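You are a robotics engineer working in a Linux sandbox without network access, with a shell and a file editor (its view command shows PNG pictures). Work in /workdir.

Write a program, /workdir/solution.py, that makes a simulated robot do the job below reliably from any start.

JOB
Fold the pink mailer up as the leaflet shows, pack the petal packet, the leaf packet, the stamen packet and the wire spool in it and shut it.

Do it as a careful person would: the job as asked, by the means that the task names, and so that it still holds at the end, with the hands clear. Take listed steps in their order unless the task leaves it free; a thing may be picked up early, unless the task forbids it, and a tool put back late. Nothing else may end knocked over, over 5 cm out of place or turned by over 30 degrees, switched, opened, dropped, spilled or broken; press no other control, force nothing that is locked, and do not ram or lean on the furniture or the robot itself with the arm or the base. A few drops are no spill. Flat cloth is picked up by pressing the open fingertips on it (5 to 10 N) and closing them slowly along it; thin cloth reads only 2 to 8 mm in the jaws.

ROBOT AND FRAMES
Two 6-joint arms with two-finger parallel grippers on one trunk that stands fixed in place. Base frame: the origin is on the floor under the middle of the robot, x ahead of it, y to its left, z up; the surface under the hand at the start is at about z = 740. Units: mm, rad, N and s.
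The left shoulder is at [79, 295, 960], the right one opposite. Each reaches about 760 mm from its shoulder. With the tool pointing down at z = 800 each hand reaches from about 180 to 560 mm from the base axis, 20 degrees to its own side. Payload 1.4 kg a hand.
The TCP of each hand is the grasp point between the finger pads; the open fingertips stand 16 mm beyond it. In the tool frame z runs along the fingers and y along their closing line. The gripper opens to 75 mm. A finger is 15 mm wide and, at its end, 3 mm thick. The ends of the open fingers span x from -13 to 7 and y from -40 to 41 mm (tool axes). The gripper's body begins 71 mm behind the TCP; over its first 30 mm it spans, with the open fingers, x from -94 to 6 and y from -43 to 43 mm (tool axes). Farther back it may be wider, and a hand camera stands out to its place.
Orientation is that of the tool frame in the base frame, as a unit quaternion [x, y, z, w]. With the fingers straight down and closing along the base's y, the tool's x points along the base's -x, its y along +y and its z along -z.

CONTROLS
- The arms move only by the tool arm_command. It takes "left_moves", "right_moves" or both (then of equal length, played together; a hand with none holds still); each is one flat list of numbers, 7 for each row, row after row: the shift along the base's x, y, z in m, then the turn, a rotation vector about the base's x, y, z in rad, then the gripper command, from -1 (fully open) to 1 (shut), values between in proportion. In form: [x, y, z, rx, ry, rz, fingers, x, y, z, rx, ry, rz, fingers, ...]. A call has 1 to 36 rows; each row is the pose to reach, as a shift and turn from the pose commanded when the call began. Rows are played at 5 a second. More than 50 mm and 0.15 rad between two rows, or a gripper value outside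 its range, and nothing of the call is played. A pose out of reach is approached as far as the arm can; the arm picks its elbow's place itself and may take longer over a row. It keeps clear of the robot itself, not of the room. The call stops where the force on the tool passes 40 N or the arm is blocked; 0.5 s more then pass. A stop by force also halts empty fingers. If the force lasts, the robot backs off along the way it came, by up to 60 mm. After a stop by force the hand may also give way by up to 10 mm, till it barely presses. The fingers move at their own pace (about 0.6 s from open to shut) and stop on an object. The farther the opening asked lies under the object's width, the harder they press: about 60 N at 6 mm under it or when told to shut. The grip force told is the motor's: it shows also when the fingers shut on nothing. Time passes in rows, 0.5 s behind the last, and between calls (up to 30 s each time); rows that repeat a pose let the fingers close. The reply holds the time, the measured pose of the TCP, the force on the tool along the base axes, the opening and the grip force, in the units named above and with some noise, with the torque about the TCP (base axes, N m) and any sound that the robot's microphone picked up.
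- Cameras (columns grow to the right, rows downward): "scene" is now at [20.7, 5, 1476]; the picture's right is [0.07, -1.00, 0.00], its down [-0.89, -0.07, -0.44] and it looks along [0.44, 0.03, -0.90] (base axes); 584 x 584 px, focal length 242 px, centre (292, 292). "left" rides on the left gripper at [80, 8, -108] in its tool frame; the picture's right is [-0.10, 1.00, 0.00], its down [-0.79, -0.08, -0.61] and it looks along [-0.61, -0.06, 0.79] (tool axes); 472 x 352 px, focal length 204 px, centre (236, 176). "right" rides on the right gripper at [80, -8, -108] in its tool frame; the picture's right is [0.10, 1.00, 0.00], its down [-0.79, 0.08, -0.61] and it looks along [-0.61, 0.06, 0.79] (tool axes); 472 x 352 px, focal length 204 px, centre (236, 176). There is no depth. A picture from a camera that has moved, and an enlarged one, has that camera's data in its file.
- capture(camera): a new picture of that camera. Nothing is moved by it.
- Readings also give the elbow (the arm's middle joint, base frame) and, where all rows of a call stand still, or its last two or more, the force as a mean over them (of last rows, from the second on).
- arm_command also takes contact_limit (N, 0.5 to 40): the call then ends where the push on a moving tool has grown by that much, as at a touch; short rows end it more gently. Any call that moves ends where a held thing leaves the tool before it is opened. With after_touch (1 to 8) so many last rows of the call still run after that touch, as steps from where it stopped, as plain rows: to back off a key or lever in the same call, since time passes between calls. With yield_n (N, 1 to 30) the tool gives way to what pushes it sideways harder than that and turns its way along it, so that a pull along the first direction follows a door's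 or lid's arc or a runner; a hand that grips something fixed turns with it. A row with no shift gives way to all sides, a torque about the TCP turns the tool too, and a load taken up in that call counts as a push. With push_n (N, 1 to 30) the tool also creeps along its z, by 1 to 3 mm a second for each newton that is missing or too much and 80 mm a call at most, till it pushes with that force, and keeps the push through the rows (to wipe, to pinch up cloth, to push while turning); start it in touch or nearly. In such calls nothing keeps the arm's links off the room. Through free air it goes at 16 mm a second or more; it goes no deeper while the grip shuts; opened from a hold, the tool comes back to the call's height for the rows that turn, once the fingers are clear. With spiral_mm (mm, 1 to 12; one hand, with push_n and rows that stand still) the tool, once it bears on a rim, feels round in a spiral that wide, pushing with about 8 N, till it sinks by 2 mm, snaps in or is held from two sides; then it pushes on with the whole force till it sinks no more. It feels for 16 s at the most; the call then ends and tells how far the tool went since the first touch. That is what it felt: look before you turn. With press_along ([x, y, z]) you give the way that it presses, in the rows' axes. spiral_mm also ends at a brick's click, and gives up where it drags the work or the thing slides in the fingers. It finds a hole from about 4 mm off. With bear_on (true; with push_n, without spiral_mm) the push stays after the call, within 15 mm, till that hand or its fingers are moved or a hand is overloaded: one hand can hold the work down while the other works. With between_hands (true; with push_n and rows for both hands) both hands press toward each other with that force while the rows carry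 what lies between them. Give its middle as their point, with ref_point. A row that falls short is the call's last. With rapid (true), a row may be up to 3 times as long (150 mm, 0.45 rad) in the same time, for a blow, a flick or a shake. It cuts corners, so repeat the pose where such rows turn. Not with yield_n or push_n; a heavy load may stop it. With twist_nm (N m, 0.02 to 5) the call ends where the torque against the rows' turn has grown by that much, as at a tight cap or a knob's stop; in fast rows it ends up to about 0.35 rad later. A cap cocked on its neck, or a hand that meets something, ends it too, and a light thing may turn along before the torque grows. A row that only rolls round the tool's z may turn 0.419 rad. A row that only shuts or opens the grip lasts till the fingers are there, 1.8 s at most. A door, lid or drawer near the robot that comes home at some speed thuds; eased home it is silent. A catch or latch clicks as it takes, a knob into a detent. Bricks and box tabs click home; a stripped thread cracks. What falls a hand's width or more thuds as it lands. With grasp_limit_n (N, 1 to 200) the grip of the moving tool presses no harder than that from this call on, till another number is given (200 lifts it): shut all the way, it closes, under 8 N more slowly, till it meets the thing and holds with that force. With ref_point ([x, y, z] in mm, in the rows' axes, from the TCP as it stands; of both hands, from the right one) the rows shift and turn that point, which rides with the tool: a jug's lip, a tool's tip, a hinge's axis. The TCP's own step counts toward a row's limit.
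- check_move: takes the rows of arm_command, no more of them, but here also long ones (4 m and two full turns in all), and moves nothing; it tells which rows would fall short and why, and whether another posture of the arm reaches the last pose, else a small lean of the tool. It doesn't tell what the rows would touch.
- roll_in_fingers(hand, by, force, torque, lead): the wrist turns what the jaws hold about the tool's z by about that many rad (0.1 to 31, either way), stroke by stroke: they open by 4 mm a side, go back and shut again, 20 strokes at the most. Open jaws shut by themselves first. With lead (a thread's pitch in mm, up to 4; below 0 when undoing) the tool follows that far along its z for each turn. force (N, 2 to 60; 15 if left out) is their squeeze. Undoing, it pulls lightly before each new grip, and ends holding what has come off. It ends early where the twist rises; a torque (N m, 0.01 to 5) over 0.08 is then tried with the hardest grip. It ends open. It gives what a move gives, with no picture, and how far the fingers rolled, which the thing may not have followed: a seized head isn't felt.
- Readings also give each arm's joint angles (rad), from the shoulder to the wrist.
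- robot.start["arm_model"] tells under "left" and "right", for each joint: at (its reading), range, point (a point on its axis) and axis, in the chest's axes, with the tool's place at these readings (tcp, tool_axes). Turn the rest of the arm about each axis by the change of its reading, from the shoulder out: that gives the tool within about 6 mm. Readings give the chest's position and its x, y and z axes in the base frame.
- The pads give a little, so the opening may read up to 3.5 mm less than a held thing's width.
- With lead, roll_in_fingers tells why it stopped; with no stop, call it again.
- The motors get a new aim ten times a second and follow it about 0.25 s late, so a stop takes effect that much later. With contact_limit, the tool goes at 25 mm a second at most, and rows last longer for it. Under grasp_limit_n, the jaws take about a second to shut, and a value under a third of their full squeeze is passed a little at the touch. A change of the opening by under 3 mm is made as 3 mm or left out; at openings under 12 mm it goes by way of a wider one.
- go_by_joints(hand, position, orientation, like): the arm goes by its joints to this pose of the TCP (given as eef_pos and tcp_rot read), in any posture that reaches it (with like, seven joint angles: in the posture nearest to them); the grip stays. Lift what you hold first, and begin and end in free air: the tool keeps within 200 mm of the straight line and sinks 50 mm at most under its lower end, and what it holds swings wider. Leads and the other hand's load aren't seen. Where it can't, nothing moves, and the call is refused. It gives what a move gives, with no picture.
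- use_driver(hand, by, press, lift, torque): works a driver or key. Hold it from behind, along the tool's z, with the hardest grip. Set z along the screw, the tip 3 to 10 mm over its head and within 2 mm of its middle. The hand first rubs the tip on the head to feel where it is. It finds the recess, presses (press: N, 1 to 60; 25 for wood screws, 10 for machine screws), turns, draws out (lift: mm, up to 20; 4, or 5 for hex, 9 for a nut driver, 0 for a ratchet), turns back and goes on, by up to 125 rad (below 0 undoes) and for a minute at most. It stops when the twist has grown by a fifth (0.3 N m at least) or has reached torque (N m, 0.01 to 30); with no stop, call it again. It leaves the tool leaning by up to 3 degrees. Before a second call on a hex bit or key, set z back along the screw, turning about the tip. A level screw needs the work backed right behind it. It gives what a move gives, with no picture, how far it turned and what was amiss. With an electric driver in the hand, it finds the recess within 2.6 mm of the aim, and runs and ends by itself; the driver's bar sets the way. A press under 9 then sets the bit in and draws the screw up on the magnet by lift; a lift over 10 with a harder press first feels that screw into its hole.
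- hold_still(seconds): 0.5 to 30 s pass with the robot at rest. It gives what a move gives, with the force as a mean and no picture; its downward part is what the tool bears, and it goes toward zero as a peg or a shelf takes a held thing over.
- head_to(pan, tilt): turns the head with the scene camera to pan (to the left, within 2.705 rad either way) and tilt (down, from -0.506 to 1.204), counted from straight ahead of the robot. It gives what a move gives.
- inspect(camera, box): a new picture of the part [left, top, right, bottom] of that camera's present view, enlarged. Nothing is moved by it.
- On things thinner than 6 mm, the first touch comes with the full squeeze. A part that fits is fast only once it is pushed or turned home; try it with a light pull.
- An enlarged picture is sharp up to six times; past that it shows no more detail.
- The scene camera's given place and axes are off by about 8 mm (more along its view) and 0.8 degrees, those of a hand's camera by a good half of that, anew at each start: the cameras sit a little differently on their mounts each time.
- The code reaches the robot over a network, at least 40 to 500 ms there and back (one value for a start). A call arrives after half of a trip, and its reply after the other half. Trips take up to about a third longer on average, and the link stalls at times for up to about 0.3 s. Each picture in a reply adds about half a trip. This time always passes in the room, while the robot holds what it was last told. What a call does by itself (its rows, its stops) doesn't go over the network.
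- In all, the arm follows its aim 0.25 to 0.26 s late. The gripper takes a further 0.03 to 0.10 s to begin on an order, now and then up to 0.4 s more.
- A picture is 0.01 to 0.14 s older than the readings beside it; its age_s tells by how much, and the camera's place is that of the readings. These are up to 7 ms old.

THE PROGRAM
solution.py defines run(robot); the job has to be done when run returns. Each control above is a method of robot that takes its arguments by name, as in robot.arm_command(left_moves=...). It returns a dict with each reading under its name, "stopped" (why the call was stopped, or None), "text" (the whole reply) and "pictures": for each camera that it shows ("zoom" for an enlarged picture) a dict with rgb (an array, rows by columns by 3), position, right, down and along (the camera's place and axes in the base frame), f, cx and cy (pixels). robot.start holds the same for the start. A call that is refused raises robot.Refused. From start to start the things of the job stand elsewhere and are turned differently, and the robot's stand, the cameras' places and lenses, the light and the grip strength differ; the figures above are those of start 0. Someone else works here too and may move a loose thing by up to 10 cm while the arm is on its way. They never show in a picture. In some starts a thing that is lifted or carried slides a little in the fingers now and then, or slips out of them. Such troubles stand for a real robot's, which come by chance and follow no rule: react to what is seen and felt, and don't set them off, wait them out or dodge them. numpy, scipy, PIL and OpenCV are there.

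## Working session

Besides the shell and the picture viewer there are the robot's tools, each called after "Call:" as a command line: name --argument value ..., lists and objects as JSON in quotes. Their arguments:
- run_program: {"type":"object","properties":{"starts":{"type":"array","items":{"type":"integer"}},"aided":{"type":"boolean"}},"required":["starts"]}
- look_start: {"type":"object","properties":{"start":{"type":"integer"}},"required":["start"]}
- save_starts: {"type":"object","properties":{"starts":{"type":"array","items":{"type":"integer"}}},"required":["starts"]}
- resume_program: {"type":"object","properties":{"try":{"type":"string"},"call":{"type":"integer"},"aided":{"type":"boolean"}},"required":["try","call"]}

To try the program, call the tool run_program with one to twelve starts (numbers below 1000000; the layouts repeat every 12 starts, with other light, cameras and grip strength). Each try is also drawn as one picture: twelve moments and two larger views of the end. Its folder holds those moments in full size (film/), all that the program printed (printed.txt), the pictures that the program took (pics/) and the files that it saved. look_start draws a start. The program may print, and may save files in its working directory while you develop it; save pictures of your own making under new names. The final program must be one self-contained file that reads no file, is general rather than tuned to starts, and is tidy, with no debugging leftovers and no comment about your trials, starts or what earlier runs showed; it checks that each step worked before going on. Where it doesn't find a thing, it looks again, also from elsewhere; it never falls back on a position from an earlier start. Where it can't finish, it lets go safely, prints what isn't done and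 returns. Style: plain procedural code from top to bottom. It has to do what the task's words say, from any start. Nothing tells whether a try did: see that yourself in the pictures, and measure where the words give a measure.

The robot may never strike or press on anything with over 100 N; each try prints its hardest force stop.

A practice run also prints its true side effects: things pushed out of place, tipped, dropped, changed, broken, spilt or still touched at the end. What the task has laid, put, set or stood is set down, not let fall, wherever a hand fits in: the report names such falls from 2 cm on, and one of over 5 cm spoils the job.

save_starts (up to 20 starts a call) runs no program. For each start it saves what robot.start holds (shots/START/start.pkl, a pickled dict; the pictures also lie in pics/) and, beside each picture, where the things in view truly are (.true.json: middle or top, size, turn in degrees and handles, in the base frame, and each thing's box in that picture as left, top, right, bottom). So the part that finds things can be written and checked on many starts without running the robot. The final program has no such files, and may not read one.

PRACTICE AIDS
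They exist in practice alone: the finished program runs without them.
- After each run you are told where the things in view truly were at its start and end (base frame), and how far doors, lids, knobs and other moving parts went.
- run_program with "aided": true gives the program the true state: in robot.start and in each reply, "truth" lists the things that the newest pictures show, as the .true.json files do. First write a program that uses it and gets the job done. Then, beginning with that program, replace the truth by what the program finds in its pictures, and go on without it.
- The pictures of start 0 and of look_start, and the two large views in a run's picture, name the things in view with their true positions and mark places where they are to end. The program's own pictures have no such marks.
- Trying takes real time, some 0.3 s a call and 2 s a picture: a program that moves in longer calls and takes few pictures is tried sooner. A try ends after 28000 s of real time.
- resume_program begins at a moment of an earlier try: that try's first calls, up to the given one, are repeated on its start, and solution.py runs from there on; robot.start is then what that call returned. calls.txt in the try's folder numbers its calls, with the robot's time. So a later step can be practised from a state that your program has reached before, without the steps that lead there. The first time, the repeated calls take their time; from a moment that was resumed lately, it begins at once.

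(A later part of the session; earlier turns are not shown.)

```bash
cd /workdir; cat src/p1_core.py
```

```text
"""Folds the pink mailer as its leaflet shows, packs the three packets and the spool in it and shuts it.

Lengths are in mm, forces in N and angles in degrees, but for the joints' angles, which are in rad.
A hand's pose is the point p between its fingertips and its tool axes R.
The mailer's frame lies on the table under the middle of its floor: X to the right, Y toward the lid, Z up.
"""
from collections import Counter

import cv2
import numpy as np
from scipy.ndimage import map_coordinates
from scipy.optimize import least_squares
from scipy.spatial.transform import Rotation

TABLE = 740.0
UP = np.array([0, 0, 1.0])
NONE = np.zeros(3)
LEFT, RIGHT = HANDS = ('left', 'right')
SIDE = {LEFT: 1, RIGHT: -1}
OTHER = {LEFT: RIGHT, RIGHT: LEFT}

world = {}   # the robot, its last reply and what is known of the cameras and the table
arms = {}    # for each hand: its arm's models and what it was last told
mailer = {}  # its place x, y, the bearing of its lid, and the angle of each panel's crease


class Setback(Exception):
    """A step did not go as planned."""


# ---------------------------------------------------------------- geometry

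def vec(*values):
    return np.array(values, float)


def norm(v):
    return np.linalg.norm(v, axis=-1)


def wrap(angle, period=360):
    return (angle + period / 2) % period - period / 2


def level(angle):
    """The level unit vector at this angle from x."""
    return vec(np.cos(np.radians(angle)), np.sin(np.radians(angle)), 0)


def turn(axis, angle):
    """The rotation by this angle about a unit axis."""
    K = np.array([[0, -axis[2], axis[1]], [axis[2], 0, -axis[0]], [-axis[1], axis[0], 0]])
    return np.eye(3) + np.sin(np.radians(angle)) * K + (1 - np.cos(np.radians(angle))) * K @ K


def to_rotvec(R):
    return Rotation.from_matrix(R).as_rotvec()


def from_rotvec(v):
    return Rotation.from_rotvec(v).as_matrix()


def tool(roll=0, toward=0, lean=0):
    """Tool axes of a hand that points down, is rolled about the vertical and then leans toward a bearing."""
    return turn(level(toward + 90), lean) @ turn(UP, roll) @ np.diag([-1., 1, -1])


# ---------------------------------------------------------------- the mailer's shape

def mirror(outline):
    return [(-X, Y) for X, Y in outline[::-1]]


def cut_blank():
    """For each panel: the panel it hangs on, a point of their crease, the way out across it, and its outline."""
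    panels = {}
    for name, parent, Y, way, half in (
            ('floor', None, 0, 0, [(98.3, -56.5), (98.3, 56.5)]),
            ('front', 'floor', -56.5, -1, [(0.1, -107.5), (7.4, -110.6), (10.5, -118), (94.8, -118), (94.8, -56.5)]),
            ('back', 'floor', 56.5, 1, [(94.8, 56.5), (94.8, 117.5), (86.8, 119.5)]),
            ('lid', 'back', 119.5, 1, [(86.8, 119.5), (86.8, 229.6)]),
            ('tuck', 'lid', 229.6, 1, [(81.8, 229.6), (81.8, 266.5), (79.2, 276), (72.2, 283.6), (62, 286.6)])):
        panels[name] = parent, vec(0, Y, 0), vec(0, way, 0), half + mirror(half)
    for h in HANDS:
        for name, parent, outline in (
                (' outer', 'floor', [(98.3, -57.8), (161.2, -57.8), (161.2, 57.8), (98.3, 57.8)]),
                (' top', h + ' outer', [(161.2, -53.8), (168, -53.8), (168, 53.8), (161.2, 53.8)]),
                (' inner', h + ' top', [(168, -53.8), (227.6, -50.4), (227.6, 50.4), (168, 53.8)]),
                (' front ear', 'front', [(94.8, -116.5), (122, -114.6), (146, -100.8), (146, -63), (142.5, -59.5),
                                         (94.8, -59.5)]),
                (' back ear', 'back', [(94.8, 59.5), (142.5, 59.5), (146, 63), (146, 101.3), (122, 115.6),
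                                       (94.8, 117.5)]),
                (' wing', 'lid', [(86.8, 122), (99, 124.6), (114.2, 134.7), (126.8, 149), (140.2, 168.5),
                                  (140.2, 203.7), (86.8, 222.6)])):
            out = vec(-SIDE[h], 0, 0)
            panels[h + name] = parent, out * outline[0][0], out, mirror(outline) if h == LEFT else outline
    return panels


PANELS = cut_blank()


def panel_poses(shape):
    """For each panel the rotation and shift that take a point of the flat blank into the base frame."""
    poses = {'floor': (turn(UP, shape['bearing'] - 90), vec(shape['x'], shape['y'], TABLE + 1.5))}
    for name, (parent, crease, out, _) in PANELS.items():
        if parent:
            R, t = poses[parent]
            folded = R @ turn((out[1], -out[0], 0), shape[name])
            poses[name] = folded, t + (R - folded) @ crease
    return poses


def on_panel(name, X, Y, angles=()):
    """A point of a panel and the normal of its inner face, with some creases at other angles than they are now."""
    R, t = panel_poses({**mailer, **dict(angles)})[name]
    return t + R @ vec(X, Y, 0), R[:, 2]


def along(X, Y, Z=0):
    """A vector of the mailer's frame in the base frame."""
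    return turn(UP, mailer['bearing'] - 90) @ vec(X, Y, Z)


def at(X, Y, Z=0):
    """A point of the mailer's frame in the base frame."""
    return vec(mailer['x'], mailer['y'], TABLE) + along(X, Y, Z)


def local(p):
    """A point of the base frame in the mailer's frame."""
    return (p - at(0, 0)) @ turn(UP, mailer['bearing'] - 90)


def aim(roll=0, toward=0, lean=0, h=LEFT):
    """tool() counted from the lid's bearing; mirrored if h is the right hand."""
    return tool(mailer['bearing'] + SIDE[h] * roll, mailer['bearing'] + SIDE[h] * toward, lean)


# ---------------------------------------------------------------- the arms

TIP = vec(0, 0, 16)                                    # the point between the fingertips, from the TCP
JOINTS = [0, 1, 3, 4, 5, 6]
STIFFNESS = vec(80, 80, 80, 10, 10, 10)                # of the motors, N m / rad
FLEX = 0.125 / STIFFNESS                               # of the links behind them, rad / N m
STICTION = vec(5.5, 20, 14.5, 12, 12, 11.5) / 1000     # how far a joint stays behind its aim
BIAS = vec(0, -2, -2, 0, 0, 0) / 1000
BACKLASH = 0.0017
WEIGHTS = vec(1.4, 1.0, 0.45, 0.4, 0.75) * 9.81
HULL = np.array([(x, y, z) for x, half, z in ((10, 56, -78), (-94, 56, -78), (98, 21, -108), (98, 21, -142))
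                 for y in (-half, half)], float)       # corners of the gripper's body and of its camera


def arm_model(given):
    limits = np.array(given['range'])[JOINTS] + [0.06, -0.06]
    limits[2, 0] = 0.3
    axes = np.array(given['axis'])[JOINTS]
    return dict(zero=np.array(given['at'])[JOINTS], limits=limits, axes=axes / norm(axes)[:, None],
                points=np.array(given['point'])[JOINTS] + 960 * UP, tcp=np.array(given['tcp']) + 960 * UP,
                R=Rotation.from_matrix(np.array(given['tool_axes']).T).as_matrix())


def corrected(model, errors):
    """The model of the arm as it is. errors: six joint offsets, the camera's mount (6) and the arm's foot (6)."""
    R, foot = from_rotvec(errors[15:]), model['points'][0]
    return dict(model, zero=model['zero'] - errors[:6], axes=model['axes'] @ R.T, R=R @ model['R'],
                points=(model['points'] - foot) @ R.T + foot + errors[12:15],
                tcp=R @ (model['tcp'] - foot) + foot + errors[12:15])


def chain(model, q):
    """The hand's pose at these joint angles, and each joint's axis and a point on it."""
    R, t, axes, points = np.eye(3), NONE, [], []
    for axis, point, angle in zip(model['axes'], model['points'], np.degrees(q - model['zero'])):
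        axes.append(R @ axis)
        points.append(R @ point + t)
        R = R @ turn(axis, angle)
        t = points[-1] - R @ point
    return R @ (model['tcp'] + model['R'] @ TIP) + t, R @ model['R'], np.array(axes), np.array(points)


def pose(model, q):
    return chain(model, q)[:2]


def torques(model, q, force, point):
    """Joint torques of a force at a point of the hand, and those of the arm's own weight."""
    p, R, axes, points = chain(model, q)
    pushing = np.cross(axes, p + R @ point - points) @ force
    centres = np.vstack([(points[1:-1] + points[2:]) / 2, points[5] + 45 * R[:, 2]])
    levers = np.array([WEIGHTS[max(j - 1, 0):] @ (centres[max(j - 1, 0):] - points[j]) for j in range(6)])
    return pushing / 1000, np.cross(levers, axes)[:, 2] / 1000


def joints_for(model, p, R, q):
    """Joint angles near q for a pose, and by how many mm and degrees they miss it. The lean gives way first."""
    low, high = model['limits'].T
    for _ in range(60):
        now, axes_now, axes, points = chain(model, q)
        miss = np.r_[p - now, 40 * to_rotvec(R @ axes_now.T)]
        J, free = np.vstack([np.cross(axes, now - points).T, 40 * axes.T]), np.ones(6, bool)
        for _ in range(3):
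            step = np.linalg.solve((J * free).T @ (J * free) + (2 + miss @ miss / 20) * np.eye(6), (J * free).T @ miss)
            stuck = ((q <= low) & (step < 0)) | ((q >= high) & (step > 0))
            if not stuck.any():
                break
            free &= ~stuck
        if abs(step).max() < 2e-5:
            break
        q = np.clip(q + step * min(1, 0.2 / abs(step).max()), low, high)
    return q, norm(miss[:3]), np.degrees(norm(miss[3:]) / 40)


def posture(h, p, R):
    """joints_for() in the arm's usual posture, from wherever the arm is now."""
    model, tries = arms[h]['true'], []
    for roll in (0, -1.5, 1.5):
        tries.append(joints_for(model, p, R, vec(model['zero'][0], 0.3, 1.6, 1.0, 1.57, roll)))
        if sum(tries[-1][1:]) < 0.2:
            break
    return min(tries, key=lambda found: sum(found[1:]))


def within_reach(h, p, R, floor=25):
    """Whether the hand can take this pose at ease, its body clear of the table and of the robot's own plate."""
    if (p + HULL @ R.T)[:, 2].min() < TABLE + floor:
        return False
    q, off, askew = posture(h, p, R)
    p, R = pose(arms[h]['read'], q)
    from_plate = norm(np.maximum(abs(p + HULL @ R.T) - (160, 450, 850), 0)).min()
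    return off + askew < 0.5 and from_plate > 26 and abs(q[:, None] - arms[h]['true']['limits']).min() > 0.08


def motor_angles(h):
    return np.array(world['reply'][h + '_joint angles'])[JOINTS]


def link_angles(h):
    """The links' angles: those read at the motors, with flex and backlash."""
    arm, q = arms[h], motor_angles(h)
    pushing, weight = torques(arm['read'], q, arm['F'], arm['at'])
    return q + FLEX * (weight - pushing) - BACKLASH * arm['way']


def where(h):
    return pose(arms[h]['true'], link_angles(h))


def opening(h):
    return world['reply'][h + '_opening']


def take_stock(h):
    """Count the arm's next moves from where it is."""
    arm, R = arms[h], Rotation.from_quat(world['reply'][h + '_tcp_rot']).as_matrix()
    arm.update(told=(world['reply'][h + '_eef_pos'] + R @ TIP, R), motors=motor_angles(h), way=np.zeros(6), F=NONE,
               at=NONE, g=opening(h))
    arm.update(q=link_angles(h), p=where(h)[0], R=where(h)[1])


def lay_rows(h, way_points, speed):
    """Rows along way points. A way point may give: a place p, a shift `by` from it, tool axes R, the opening g,
    a force F that the hand is to exert at its point `at`, a speed v (mm a row) or a number of rows n, and `swing`
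    to turn the hand as its joints have it. What it leaves out stays as it was."""
    model, last, rows = arms[h]['true'], arms[h], []
    for point in way_points:
        goal = {key: point.get(key, last[key]) for key in ('p', 'R', 'g', 'F', 'at')}
        goal['p'] = goal['p'] + point.get('by', NONE)
        q, pace = last['q'], point.get('v', speed)
        twist = to_rotvec(goal['R'] @ last['R'].T)
        swing = (posture(h, goal['p'], goal['R']) if point.get('swing') else joints_for(model, goal['p'], goal['R'], q))[0] - q
        length, angle = norm(goal['p'] - last['p']), max(norm(twist), abs(swing).max())
        n = point.get('n') or int(np.ceil(max(1, length / pace, angle / min(0.13, pace * 0.008))))
        parts = list(np.arange(1, n + 1) / n)
        if point is way_points[-1] and 'n' not in point and length + 200 * angle > 8 * n:
            parts[-1:] = 1 - vec(0.4, 0.12, 0) / n
        for t in parts:
            p, R = last['p'] + (goal['p'] - last['p']) * t, from_rotvec(twist * t) @ last['R']
            if point.get('swing') and t < 1:
                q = last['q'] + swing * t
                R = pose(model, q)[1]
            q, off, _ = joints_for(model, p, R, q)
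            if off > 25:
                raise Setback(f'the {h} hand does not reach')
            rows.append(dict(goal, q=q, p=p, R=R, F=last['F'] + (goal['F'] - last['F']) * t))
        last = rows[-1]
    return rows


def allow_for_softness(h, rows):
    """Give each row the motor angles that bring the soft, sticking arm to its pose with its force."""
    model, last = arms[h]['read'], arms[h]
    for row in rows:
        row['way'] = np.clip(last['way'] + (row['q'] - last['q']) / 0.0015, -1, 1)
        pushing, weight = torques(model, row['q'], row['F'], row['at'])
        motors = row['q'] + pushing / STIFFNESS + FLEX * (pushing - weight) + row['way'] * (STICTION + BACKLASH) + BIAS
        row['motors'] = np.clip(motors, model['limits'][:, 0] - 0.05, model['limits'][:, 1] + 0.05)
        row['told'] = pose(model, row['motors'])
        last = row


def change(old, new):
    """Shift (m) and turn of the TCP between two poses."""
    return np.r_[(new[0] - old[0] - (new[1] - old[1]) @ TIP) / 1000, to_rotvec(new[1] @ old[1].T)]


def move(ways, speed=30, **options):
    """Take the hands, together, along their way points; ways holds one or a list of them for each hand that moves."""
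    rows = {h: lay_rows(h, way if isinstance(way, list) else [way], speed) for h, way in ways.items()}
    count = max(map(len, rows.values()))
    for h in rows:
        rows[h] += [dict(rows[h][-1]) for _ in range(count - len(rows[h]))]
        allow_for_softness(h, rows[h])
    steps, last = [], arms
    for i in range(count):
        step = {h: rows[h][i] for h in rows}
        changes = np.array([change(last[h]['told'], step[h]['told']) for h in rows])
        parts = int(np.ceil(max(norm(changes[:, :3]).max() / 0.044, norm(changes[:, 3:]).max() / 0.135)))
        for j in range(1, parts):
            between = {h: last[h]['motors'] + (step[h]['motors'] - last[h]['motors']) * j / parts for h in rows}
            steps.append({h: dict(step[h], motors=q, told=pose(arms[h]['read'], q)) for h, q in between.items()})
        steps.append(step)
        last = step
    for i in range(0, len(steps), 36):
        play(steps[i:i + 36], options)


def play(steps, options):
    moves = {h + '_moves': [float(x) for step in steps
                            for x in (*change(arms[h]['told'], step[h]['told']), 1 - 2 * min(step[h]['g'], 75) / 75)]
             for h in steps[0]}
    reply = world['reply'] = world['robot'].arm_command(**moves, **options)
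    world['clicks'][world['listening']] += (reply.get('heard') or '').count('click')
    for h, row in steps[-1].items():
        arms[h].update(row)
    if reply['stopped'] or 'short' in reply['text'] or 'reach' in reply['text']:
        for h in steps[0]:
            take_stock(h)
        raise Setback(reply['stopped'] or 'a move fell short')


def aim_anew(h):
    """After a stop the arm's aim is only roughly known: give it one."""
    reply = world['reply']
    place = dict(position=list(reply[h + '_eef_pos']), orientation=list(reply[h + '_tcp_rot']))
    take_stock(h)
    world['reply'] = world['robot'].go_by_joints(hand=h, like=list(reply[h + '_joint angles']), **place)


def wait(seconds):
    world['reply'] = world['robot'].hold_still(seconds=seconds)


def stand_by(*hands, x=330, y=380):
    """Bring hands to where they do not hide the mailer."""
    move({h: dict(p=vec(x, SIDE[h] * y, 930), R=tool(), F=NONE, swing=True) for h in hands or HANDS}, speed=42)


def clear_view():
    """Bring the hands to where they hide nothing on the table."""
    stand_by(x=210, y=470)
```

```bash
cd /workdir; cat src/p3_steps.py
```

```text
# ---------------------------------------------------------------- way points on the card

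def beside(h, out, Y, Z=0):
    """A point of the mailer's frame, this far out toward a hand's side."""
    return at(-SIDE[h] * out, Y, Z)


def behind(name, X, Y, gap, angles):
    """The point this far behind the middle of a panel's card, and the way in which a push there folds it."""
    p, normal = on_panel(name, X, Y, angles)
    return p - gap * normal, normal


def finger(p, R, g, toward=-UP):
    """The way point that brings one fingertip of the open hand to p: the one that lies farther toward a direction."""
    offset = np.sign(R[:, 1] @ toward) * g / 2
    return dict(p=p - offset * R[:, 1], R=R, g=g, at=vec(0, offset, 0))


def riding(h, name, X, Y, slant, angles=()):
    """The way point of a hand that has a panel between its jaws. It comes from its own side, and by `slant` from
    the panel's far end."""
    R, t = panel_poses({**mailer, **dict(angles)})[name]
    z, y = level(slant) * (SIDE[h], -1, 0), -SIDE[h] * UP
    return dict(p=t + R @ vec(-SIDE[h] * X, Y, 0), R=R @ np.column_stack([np.cross(y, z), y, z]), at=NONE, v=14)


def bulge(R, normal):
    """How far the last 22 mm of the shut fingers stand out from their tip in a direction."""
    x, y, z = normal @ R
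    return max(abs(y) * (3 + back / 7) + max(6 * x, -(5 + 0.86 * back) * x) - back * z for back in (0, 22))


def spring(angle, length, rest=0):
    """The moment (N mm) with which a crease of this length resists, when it is folded beyond where it rests."""
    return length * np.radians(np.clip(angle - rest, 0, 17 + 0.37 * max(angle - 17, 0)))


def drawn_back(point, distance, **more):
    """A way point on the way to another one, this far back along the fingers."""
    return dict(point, by=-distance * point['R'][:, 2], **more)


def take_panel(ways, grip, distance, g):
    """Bring open jaws round panels, along the fingers, and shut them."""
    move({h: [drawn_back(way, distance, g=g, swing=True, v=40), dict(way, v=20)] for h, way in ways.items()})
    move({h: dict(g=0, n=7) for h in ways}, grasp_limit_n=grip)


def leave(h, g, distance):
    """Way points that open the jaws and draw the hand back along its fingers."""
    return [dict(F=NONE, n=2), dict(g=g, n=3), dict(by=-distance * arms[h]['R'][:, 2], v=20)]


def expect(angles):
    """Note where creases should rest now; from here on, pictures are searched for them."""
    mailer.update(angles)
    world['creased'] |= set(angles)


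# ---------------------------------------------------------------- moving the mailer

def slide_blank(x, y, bearing):
    """Press two fingertips on the flat blank and draw it toward a place."""
    missing = wrap(bearing - mailer['bearing'])
    start, end = at(0, 45), vec(x - 20 * (abs(missing) > 30), y, TABLE) + 45 * level(bearing)
    angle = np.clip(2.3 * missing, -75, 75) * (start[0] - end[0] < 60)
    spots = {h: at(0, 15, 3) + 112 * SIDE[h] * level(90 - angle / 2) for h in HANDS}
    move({h: [dict(p=spots[h] + 60 * UP, R=tool(-60 * SIDE[h], 120 * SIDE[h], 22), g=0, at=NONE, swing=True, v=40),
              dict(p=spots[h] + 8 * UP)] for h in HANDS})
    paths = {h: [start + (end - start) * t + turn(UP, angle * t) @ (spots[h] - start) for t in np.linspace(0, 1, 9)]
             for h in HANDS}
    n = int(max(norm(path[1] - path[0]) for path in paths.values()) / 12) + 1
    move({h: [dict(p=path[0], n=2), dict(F=-3.5 * UP, n=2)]
          + [dict(p=b, F=-3.5 * UP + 1.6 * (b - a) / (norm(b - a) + 0.1), n=n) for a, b in zip(path, path[1:])]
          + [dict(n=1)] for h, path in paths.items()})
    move({h: [dict(F=NONE, n=2), dict(by=50 * UP, v=20)] for h in HANDS})
    mailer['bearing'] += 0.42 * angle
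    mailer['x'], mailer['y'], _ = end - along(0, 45)


def on_front(k, angle=88, lift=0):
    """The way point of the hand that has the front wall between its jaws."""
    X, Y, *stance = arms[k]['hold']
    return dict(p=on_panel('front', X, Y, {'front': angle})[0] + lift * UP, at=NONE, F=NONE,
                R=turn(along(1, 0), 90 - angle) @ aim(*stance))


def take_front(k, X=None):
    """Grip the front wall: with a hand that leans out to its side, or with an upright one at X."""
    Y = -89 if world['packed'] else -80.5
    arms[k]['hold'] = (-38 * SIDE[k], Y, -90 * SIDE[k], 90 * SIDE[k], 35) if X is None else (X, Y, 90)
    take_panel({k: on_front(k, min(90, mailer['front'] + 4))}, grip=40, distance=80, g=60)
    if not 0.3 < opening(k) < 8:
        raise Setback('the front wall is not between the jaws')
    arms[k]['hold'] = (local(where(k)[0])[0], *arms[k]['hold'][1:])


def carry(k, x, y, bearing):
    """Take the mailer to a place by its front wall, and hold it down there."""
    move({k: dict(on_front(k, lift=5), n=2)})
    mailer.update(x=x, y=y, bearing=bearing, front=88)
    move({k: [dict(on_front(k, lift=5), v=14), dict(on_front(k), n=2), dict(F=-8 * UP, n=2)]})
    feel_place(k)


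def feel_place(k):
    """Take the mailer's place from that of the hand on its front wall."""
    p, R = where(k)
    across = R[:, 1] * np.sign(R[:, 1] @ along(0, 1))
    mailer['bearing'] = np.degrees(np.arctan2(across[1], across[0]))
    mailer['x'], mailer['y'], _ = at(0, 0) + p - on_front(k)['p']


def work_place(step):
    """Where the mailer is to lie for a step, with all of it on the table: x, y and the lid's bearing."""
    x, margin, y, bearing = {'front': (390, 135, 40, -60), 'back': (388, 85, 48, -42), 'sides': (410, 115, 0, 0),
                             'lid': (527, 0, 0, 0)}[step]
    return max(x, world['edge'] + margin), y, bearing


def lies_at(x, y, bearing):
    return np.hypot(mailer['x'] - x, mailer['y'] - y) < 18 and abs(wrap(mailer['bearing'] - bearing)) < 6


# ---------------------------------------------------------------- front and back wall

def pin_floor(k):
    p = at(0, 26, 3)
    move({k: [dict(p=p + 60 * UP, R=aim(90, -30, 25), g=0, at=NONE, swing=True), dict(p=p + 3 * UP, v=20)]},
         grasp_limit_n=200)
    move({k: [dict(p=p - 2 * UP, n=2), dict(F=-3 * UP, n=2), dict(F=-16 * UP, n=4)]})


def get_under_front():
    """The right hand grips the front wall's edge against a fingertip on the floor, and rolls it up a little;
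    a left finger slips under it. Tells whether the grip held."""
    def rolled(angle, g):
        R = turn(along(-1, 0), angle - 2.3) @ aim(90)
        return dict(finger(at(80, -50, 3), R, g, along(0, 1)), n=1)

    flat, start = aim(90, 180, 68), rolled(0, 75)
    move({RIGHT: [drawn_back(start, 70, swing=True, n=0), drawn_back(start, 4, v=20, n=0)],
          LEFT: [dict(finger(at(-80, -135, 60), flat, 75), swing=True), dict(finger(at(-80, -129, 6), flat, 75), v=20)]})
    move({RIGHT: [dict(start, at=0.3 * start['at'], n=2), dict(F=-22 * UP, n=5),
                  dict(rolled(0, 70), at=0.3 * start['at'], g=63, n=4)]}, grasp_limit_n=200)
    move({RIGHT: [dict(rolled(angle, 66), g=g) for angle, g in ((6, 60), (12, 60), (16, 57))]})
    held = world['reply']['right_finger_force'] > 2.5
    if held:
        move({LEFT: dict(finger(at(-80, -103, 5), flat, 75), n=4)})
    move({RIGHT: [dict(by=along(0, -7, 2), g=75, F=NONE, n=4), dict(by=along(0, 15, 50))]})
    return held


def push_front(angles, R, g, rest):
    for angle in angles:
        p, normal = behind('front', -60, -104.5, 3.5, {'front': angle})
        yield dict(finger(p, R(angle), g), F=normal * 1.2 * spring(angle, 205, rest) / 48, v=12)


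def raise_front():
    """Raise the front wall with a finger that lies flat under it."""
    def flat(_):
        return aim(90, 180, 68)

    if not get_under_front():
        move({LEFT: dict(by=60 * UP)})
        return
    expect({'front': 46})
    pin_floor(RIGHT)
    move({LEFT: [*push_front((25, 35, 50, 65, 80, 95, 102), flat, 75, 0)]})
    wait(2)
    move({LEFT: [*push_front((80, 65, 50), flat, 75, 50), dict(by=along(0, -50)), dict(by=50 * UP)],
          RIGHT: [dict(n=6), dict(F=NONE, n=2), dict(by=90 * UP)]})


def fold_front():
    """Bend the front wall well over, so that it stays upright."""
    def steeper(angle):
        return aim(90, 180, np.clip(180 - angle, 48, 55))

    rest = mailer['front']
    start = next(push_front([min(rest, 50) - 8], steeper, 0, 180))
    pin_floor(RIGHT)
    move({LEFT: [dict(start, by=along(0, -45, 50), swing=True), dict(start, by=along(0, -35)), dict(start, v=12)]})
    expect({'front': 82})
    move({LEFT: [*push_front((50, 65, 80, 100, 110, 120, 130, 138, 146), steeper, 0, rest)]})
    wait(6)
    move({LEFT: [*push_front((130, 115, 100, 85, 70), steeper, 0, 85), dict(by=along(0, -30, 70))],
          RIGHT: [dict(n=10), dict(F=NONE, n=2), dict(by=90 * UP)]})


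def raise_back():
    """Lift the mailer by its front wall, lay its lid on a finger, and raise the back wall with that finger."""
    def pushing(angles, rest):
        for angle in angles:
            lever = np.interp(angle, (10, 80), (105, 80))
            p, normal = behind('back', 74, 56.5 + lever, 3, {'back': angle})
            yield dict(finger(p, turn(along(1, 0), 0.6 * max(0, angle - 25)) @ aim(0, -90, 68), 75), v=12,
                       F=normal * (spring(angle, 205, rest) + 24 * level(angle)[0]) / lever)

    take_front(LEFT, -15)
    move({LEFT: dict(on_front(LEFT, 90, 110), v=15)})
    mailer.update(zip(('x', 'y', 'bearing'), work_place('back')))
    move({LEFT: dict(on_front(LEFT, 90, 110), v=12)})
    path = [finger(at(*p), aim(0, -90, 68), 75) for p in ((165, 168, 70), (158, 165, 6), (112, 165, 6), (76, 160, 8))]
    move({RIGHT: [dict(path[0], swing=True), dict(path[1], v=20)]})
    move({RIGHT: path[2:]}, speed=10)
    move({LEFT: [dict(on_front(LEFT, 90, 15), F=along(0, 0.7), v=15), dict(on_front(LEFT, 90), n=3), dict(n=2)]})
    feel_place(LEFT)
    inner = finger(at(-15, -28, 8), aim(90, 0, 1), 56, along(0, 1))
    move({LEFT: [dict(g=56, n=4), dict(inner, v=8), dict(by=-5 * UP, n=2), dict(F=-16 * UP, n=4)]})
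    expect({'back': 56, 'lid': 5, 'left wing': 0, 'right wing': 10})
    move({RIGHT: [*pushing((20, 35, 50, 65, 80, 95, 105), 0)]})
    wait(5)
    move({RIGHT: [*pushing((90, 75, 62), 65), dict(by=along(85, 0), F=NONE)]})
    move({LEFT: leave(LEFT, 56, 85)})


def fold_back():
    """Pin the left side of the blank and bend the back wall well over, so that it stays upright."""
    def pushing(lever, angles, rest):
        for angle in angles:
            p, normal = behind('back', 5, 56.5 + lever, 5, {'back': angle})
            yield dict(p=p, R=aim(45, -45, np.interp(angle, (60, 85, 110, 140), (72, 64, 50, 35))), g=0, v=12,
                       F=normal * 1.2 * (spring(angle, 205, rest) + 24 * level(angle)[0]) / lever)

    rest = mailer['back']
    start = dict(next(pushing(92, [min(rest, 60) - 6], 180)), F=NONE)
    move({RIGHT: [dict(p=at(165, 160, 60), R=aim(30, -60, 66), g=0, at=NONE, swing=True),
                  dict(p=at(25, 185, 55), R=start['R']), start],
          LEFT: [dict(p=at(-198, -10, 55), R=aim(), g=52, at=NONE, swing=True), dict(p=at(-198, -10, 8), v=20),
                 dict(by=-6 * UP, n=2), dict(F=-20 * UP, n=4)]}, grasp_limit_n=200)
    expect({'back': 92, 'left back ear': -24, 'right back ear': -24})
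    move({RIGHT: [*pushing(92, (55, 70, 85, 100, 110, 120, 130, 138), rest)]})
    wait(2)
    move({RIGHT: [*pushing(92, (120, 105, 90, 70), 80), *pushing(56, [64], 80)]})
    move({RIGHT: [*pushing(56, (85, 100, 115, 130, 140, 150, 160), 70)]})
    wait(4)
    move({RIGHT: dict(F=1.5 * arms[RIGHT]['F'], n=4)})
    wait(8)
    move({RIGHT: [*pushing(56, (140, 120, 105, 90, 75), 92), dict(by=along(60, 50, 30), F=NONE)]})
    move({LEFT: [dict(F=NONE, n=2), dict(by=along(-10, 0, 80))]})


def bring(step):
    take_front(LEFT, -15)
    carry(LEFT, *work_place(step))
    move({LEFT: leave(LEFT, 56, 85)})


# ---------------------------------------------------------------- ears and side walls

def fold_ear(h, name):
    """Push an ear in, well past square, with the shut fingers."""
    def pushing(angles, rest, gap=0):
        for angle in angles:
            stance = (75, 90, 40) if front else [np.interp(angle, (0, 40, 70, 100, 125, 146), column) for column in (
                (9, 24, 43, 14, 2, 1), (88, 115, 134, 145, 165, 182), (50, 54, 55, 55, 50, 50))]
            R, lever = aim(*stance, h=h), 36 if front else np.interp(angle, (70, 100), (32, 36))
            p, normal = on_panel(name, -(95 + lever) * SIDE[h], -86 if front else 78.5, {name: angle})
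            yield dict(p=p - normal * (1.5 + gap + bulge(R, normal)), R=R, g=0, at=NONE, v=12 if front else 7,
                       F=normal * spring(angle, 57, rest) / lever)

    front, rest, out = 'front' in name, mailer[name], -SIDE[h]
    start = next(pushing([min(rest, 0) - 8], 0, 10 if front else 20))
    move({h: [dict(start, by=along(60 * out, 0, 50), swing=True, v=40), dict(start, by=along(30 * out, 0, 5)),
              dict(start, v=20)]}, grasp_limit_n=200)
    expect({name: 88})
    world['tries'][name] += 1
    move({h: [*pushing((min(rest, 0), 10, 30, 50, 70, 85, 100, 115, 128, 138, 146), rest)]})
    wait(4)
    move({h: [*pushing((130, 115, 100, 85, 70), 92), dict(by=along(50 * out, -10, 30), F=NONE)]})


def fold_ears(h, names):
    k = OTHER[h]
    take_front(k)
    for name in names:
        carry(k, work_place('sides')[0], 0, 15 * SIDE[h] * ('back' in name))
        move({k: dict(F=-13 * UP, n=2)})
        fold_ear(h, name)
    move({k: leave(k, 56, 85)})


def right_lid(h):
    """Grip a wing, pull the back wall upright by it, and bend it and the lid back, out of the side wall's way."""
    def gripping(back, lid, wing):
        return riding(h, name, 110, 183, 35, {'back': back, 'lid': lid, name: wing})

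    k, name, x = OTHER[h], h + ' wing', work_place('sides')[0]
    take_front(k)
    carry(k, x - 10, 0, 20 * SIDE[h])
    take_panel({h: gripping(mailer['back'], mailer['lid'], mailer[name])}, grip=40, distance=70, g=70)
    peak = gripping(93, -10, -27)
    crease = (on_panel('lid', -87 * SIDE[h], 119.5, {'back': 93})[0] - peak['p']) @ peak['R']
    move({h: [gripping(85, -3, 0), dict(peak, F=along(0, -3.2), at=crease), dict(n=10)],
          k: [dict(n=2), dict(F=along(0, 2.5, -10), n=5)]})
    expect({'back': 88, 'lid': -3, name: -10})
    move({h: dict(gripping(89, -5, -12), F=along(0, -0.5)), k: dict(F=-8 * UP, n=2)})
    move({h: leave(h, 50, 75)})
    carry(k, x, 0, 0)
    move({k: leave(k, 56, 85)})


def side_angles(h, outer, top, inner):
    return {h + ' outer': outer, h + ' top': top, h + ' inner': inner}


def raise_side(h):
    """Tilt the mailer, lay its side on a finger, and raise the outer wall with that finger."""
    def pushing(angles, rest):
        for angle in angles:
            angles = side_angles(h, min(angle, 90), max(angle - 90, 0), 0)
            p, normal = behind(h + name, -reach * SIDE[h], -8, 3, angles)
            yield dict(finger(p, flat, 75), F=normal * spring(angle, 115, rest) / (reach - 98), v=12)

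    k = OTHER[h]
    name, reach = (' inner', 195) if mailer[h + ' top'] + mailer[h + ' inner'] < 20 else (' outer', 150)
    take_front(k)
    carry(k, *work_place('sides'))
    flat, down = aim(0, 90, 68, h), dict(p=arms[k]['p'], R=arms[k]['R'], n=5)
    tilt, edge = turn(along(0, SIDE[h]), 7.5), beside(k, 98, 0)
    move({h: [dict(finger(beside(h, 250, -8, 70), flat, 75), swing=True),
              dict(finger(beside(h, 245, -8, 8), flat, 75), v=20)],
          k: [dict(F=NONE, n=2), dict(p=edge + tilt @ (down['p'] - edge), R=tilt @ down['R'], n=5)]})
    move({h: dict(finger(beside(h, reach, -8, 10 if reach > 160 else 6), flat, 75), v=12)})
    move({k: [down, dict(F=-12 * UP, n=3)]})
    expect(side_angles(h, 48, mailer[h + ' top'], mailer[h + ' inner']))
    move({h: [*pushing((20, 35, 50, 65, 80, 90, 110), 0)]})
    wait(2)
    move({h: [*pushing((80, 60), 50), dict(by=along(-60 * SIDE[h], 0), F=NONE)]})
    move({k: leave(k, 56, 85)})


def fold_side(h):
    """Fold the inner wall over the ears and down, pinch the two walls together and press their tabs home."""
    def pushing(outer, top, inner, g, lean, force):
        p, normal = behind(h + ' inner', -213 * SIDE[h], -8, 4, side_angles(h, outer, top, inner))
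        R = turn(along(0, -SIDE[h]), lean) @ aim(0, 180, 35, h)
        return dict(finger(p, R, g, along(SIDE[h], 0)), F=normal * force, v=10)

    def astride(outer):
        p, normal = behind(h + ' outer', -147 * SIDE[h], -8, 4, {h + ' outer': outer})
        R = turn(along(0, -SIDE[h]), min(90 - outer, 38)) @ aim(0, 180, 35, h)
        return dict(finger(p, R, 52, -normal), F=normal * spring(outer, 115, rest) / 49, v=10)

    k, rest = OTHER[h], mailer[h + ' outer']
    if mailer[h + ' top'] + mailer[h + ' inner'] < 50:
        way = [pushing(*stage) for stage in (
            (38, 0, 0, 52, 38, 0), (55, 0, 0, 52, 32, 0.3), (72, 0, 0, 52, 22, 0.6), (90, 0, 0, 52, 12, 1),
            (90, 25, 15, 52, 5, 2), (90, 45, 30, 52, 0, 2), (90, 60, 45, 52, 0, 2))]
        approach = along(-45 * SIDE[h], 0, 10)
    else:
        way = [astride(outer) for outer in np.linspace(rest - 8, 92, 5)]
        approach = -60 * way[0]['R'][:, 2]
    take_front(k)
    carry(k, *work_place('sides'))
    move({h: [dict(way[0], by=approach, swing=True, v=30), dict(way[0], v=15)], k: dict(F=-12 * UP, n=3)},
         grasp_limit_n=200)
    expect(side_angles(h, 50, 40, 60))
    world['listening'] = h
    move({h: way[1:]})
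    move({h: [pushing(90, top, inner, g, 0, 2) for top, inner, g in ((75, 50, 52), (80, 60, 44), (80, 75, 34), (80, 86, 26))]})
    for _ in range(3):
        if not locked(h):
            pinch_side(h)
    move({h: leave(h, 40, 70)})
    move({k: leave(k, 56, 85)})


def pinch_side(h):
    """Squeeze the two walls together while lifting the tabs over the floor. Then slide a light grip down them,
    which draws the tabs into their slots."""
    move({h: [dict(p=beside(h, 95, -8, 23), g=18, F=NONE, at=NONE, n=3), dict(by=4 * UP, g=0, n=3), dict(n=8)]},
         grasp_limit_n=40)
    if opening(h) > 11:
        return
    expect(side_angles(h, 90, 75, 105))
    move({h: [dict(g=13, n=2), dict(g=0, n=8)]}, grasp_limit_n=9)
    for force in (15, 20, 24):
        if not locked(h) and opening(h) < 11 and local(where(h)[0])[2] > 20:
            move({h: [dict(F=-force * UP, n=4), dict(n=1)]})
    move({h: dict(F=NONE, n=3)})


def locked(h):
    return world['clicks'][h] >= 2


def press_side(h):
    """Press on the top of a side wall till its tabs click."""
    world['listening'] = h
    move({h: [dict(p=beside(h, 93, -20, 95), R=aim(-90, 90, 10, h), g=16, at=NONE, swing=True),
              dict(p=beside(h, 93, -20, 70), v=15)]}, grasp_limit_n=200)
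    move({h: [dict(by=-5 * UP, n=2), dict(F=-10 * UP, n=3)]})
    for force in (16, 21, 25, 29):
        if not locked(h):
            move({h: [dict(F=-force * UP, n=3), dict(n=1)]})
    move({h: [dict(F=NONE, n=3), dict(by=50 * UP, v=20)]})


# ---------------------------------------------------------------- the lid

def fold_tuck():
    """Grip the tuck flap from the side and bend it well over."""
    def gripping(lid, tuck, force=0):
        return dict(riding(LEFT, 'tuck', 62, 260, 40, {'lid': lid, 'tuck': tuck}), F=along(0, force))

    take_front(RIGHT)
    carry(RIGHT, 410, -15, -10)
    start = gripping(mailer['lid'], mailer['tuck'])
    move({LEFT: [dict(start, by=along(-55, 0), g=60, swing=True, v=40), dict(start, v=20)]})
    move({LEFT: dict(g=0, n=6)}, grasp_limit_n=40)
    expect({'tuck': 66, 'lid': -6})
    move({LEFT: [gripping(*stage) for stage in ((8, 20), (10, 45), (0, 70, 1), (-14, 93, 2), (-28, 116, 2.8))]})
    wait(5)
    move({LEFT: [gripping(-10, 90, 1), gripping(2, 66)]})
    move({LEFT: leave(LEFT, 40, 60)})
    carry(RIGHT, 420, 0, 0)
    move({RIGHT: leave(RIGHT, 56, 85)})


def fold_wings():
    """Grip both wings, fold them in and lead them into the box; then lower the lid on by its edge."""
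    def gripping(h, wing, lid, x, slant=32, force=0):
        angles = {h + ' wing': wing, 'lid': lid, 'x': x}
        return dict(riding(h, h + ' wing', 125, 174, slant, angles), F=-force * UP)

    def let_go(h):
        return [dict(g=22, F=NONE, n=3), dict(by=-40 * arms[h]['R'][:, 2], v=15), dict(by=along(-60 * SIDE[h], 0, 30))]

    def over_edge(lid, height=0, force=0):
        return dict(p=on_panel('lid', 20, 229.6, {'lid': lid})[0] + (height - 1) * UP, R=aim(70, -125, 35), g=18,
                    F=-force * UP, v=12)

    x = mailer['x']
    take_panel({h: gripping(h, mailer[h + ' wing'], mailer['lid'], x) for h in HANDS}, grip=25, distance=50, g=50)
    expect({'lid': 45, 'left wing': 88, 'right wing': 88})
    mailer.update(x=535, y=0, bearing=0)
    for stages in (((15, 0, x), (35, 0, 450), (55, 0, 480), (75, 2, 515), (92, 7, 535)),
                   ((92, 17, 535, 32, 0.5), (92, 27, 535, 33, 1))):
        move({h: [dict(gripping(h, *stage), n=4) for stage in stages] for h in HANDS})
    move({LEFT: dict(F=-2.5 * UP, n=3), RIGHT: let_go(RIGHT)})
    move({RIGHT: [dict(over_edge(26, 40), by=along(60, 0), swing=True, v=30), over_edge(26, 30), over_edge(26, 3),
                  over_edge(30, 0, 2)]})
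    move({LEFT: let_go(LEFT)})
    move({RIGHT: [over_edge(lid, 0, 3) for lid in (38, 47, 57)]})
    wait(5)
    move({RIGHT: [dict(by=30 * UP, F=NONE, v=5), dict(by=along(40, 0, 50))]})


def on_wall(h, out, Z):
    """The way point of a hand that lies nearly level beside the box, by its upper fingertip."""
    return finger(beside(h, out, 0, Z), aim(15, 105, 62, h), 14, UP)


def pin_wall(h, out, force):
    """Way points that bring the jaws astride a side wall's outer top edge, and press down there."""
    return [dict(on_wall(h, 150, 85), swing=True), dict(on_wall(h, 104, 71), v=20), dict(on_wall(h, out, 71), n=4),
            dict(by=-5 * UP, n=2), dict(F=-force * UP, n=5)]


def unpin(h):
    return [dict(F=NONE, n=4), dict(by=along(-45 * SIDE[h], 0, 25))]


def draw_box():
    """Press lightly on both side walls and draw the box to where the hands can shut it."""
    move({h: pin_wall(h, 92, 4) for h in HANDS}, grasp_limit_n=200)
    mailer.update(zip(('x', 'y', 'bearing'), work_place('lid')))
    move({h: [dict(F=along(0, -2.2, -4), n=1), dict(on_wall(h, 92, 66), n=10), dict(n=2), *unpin(h)] for h in HANDS})


def from_front():
    R = aim(90, 180, 48)
    return turn(R[:, 1] * np.sign(R[2, 1]), 15) @ R


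def on_lid(lid, force):
    """The way point of the right hand's upper finger on the lid."""
    p, normal = behind('lid', -15, 209, 2.5, {'lid': lid})
    return dict(finger(p, from_front(), 60, UP), F=normal * force, n=3)


def tuck_in():
    """Pin the box, push the tuck flap in behind the front wall with one finger and lower the lid with the other."""
    def on_tuck(lid, tuck, gap=0, g=36, steep=55):
        p, normal = on_panel('tuck', -20, 263, {'lid': lid, 'tuck': tuck})
        moment = 164 * np.clip(np.radians(tuck - rest + 22), 0, 0.58 + 0.004 * tuck) * (tuck > rest)
        down, back, _ = level(min(tuck + lid - 90, steep))
        return dict(finger(p - normal * (gap + 3 + 3 * max(0, -normal[2] - 0.6)), from_front(), g), n=3,
                    F=moment / 34 * along(0, back, -down))

    def pinned():
        return norm(where(LEFT)[0] - arms[LEFT]['p']) < 10

    lid, rest, peak = mailer['lid'], mailer['tuck'], min(110 + 6 * world['tries']['tuck_in',], 128)
    move({LEFT: pin_wall(LEFT, 86, 15),
          RIGHT: [dict(on_tuck(lid, rest, 50), swing=True, n=0), dict(on_tuck(lid, rest, 8), v=20, n=0)]},
         grasp_limit_n=200)
    if pinned():
        move({RIGHT: [on_tuck(*stage) for stage in ((lid, rest), (lid + 1, 80), (lid + 2, 92), (46, 104), (47, peak))]})
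        move({RIGHT: [on_tuck(*stage, 0, 33, 50) for stage in ((54, peak), (61, peak - 2), (68, peak - 4))]})
    if pinned() and local(where(RIGHT)[0])[2] < 104:
        expect({'lid': 90, 'tuck': 90})
        move({RIGHT: [dict(on_lid(70, 2.5), g=45), on_lid(74, 3), on_lid(82, 3)]})
        move({LEFT: unpin(LEFT)})
        press_home()
    else:
        move({RIGHT: [on_tuck(45, 95), on_tuck(45, 65, 15), on_tuck(45, 65, 60)]})
        move({LEFT: unpin(LEFT)})


def press_home():
    move({RIGHT: [on_lid(90, 3.5), on_lid(92, 7)]})
    wait(5)
    move({RIGHT: [dict(F=NONE, n=3), dict(by=along(0, -10, 15), v=5), dict(by=along(30, -10, 70))]})


def press_lid():
    """Press down a lid whose tuck flap is in."""
    start = on_lid(mailer['lid'], 0)
    move({RIGHT: [dict(start, by=along(0, -20, 60), swing=True, n=0), dict(start, by=10 * UP, n=0), start]})
    expect({'lid': 90, 'tuck': 90})
    press_home()


def lift_lid():
    """Raise the lid again with a finger under its tuck flap, which has missed the box."""
    def under(lid, gap=0):
        edge = on_panel('tuck', 0, 286.6, {'lid': lid})[0]
        return dict(finger(edge + along(0, 18, -7 - gap), aim(90, 180, 72), 75), v=10)

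    lid = mailer['lid']
    move({RIGHT: [dict(under(lid, 18), by=along(0, -60), swing=True, v=30), under(lid, 18)]})
    move({RIGHT: [dict(under(angle), F=0.6 * UP) for angle in (lid, 55, 42, 30)]})
    move({RIGHT: [under(42), dict(under(55), F=NONE), dict(by=along(0, -60))]})
    expect({'lid': 48})
```

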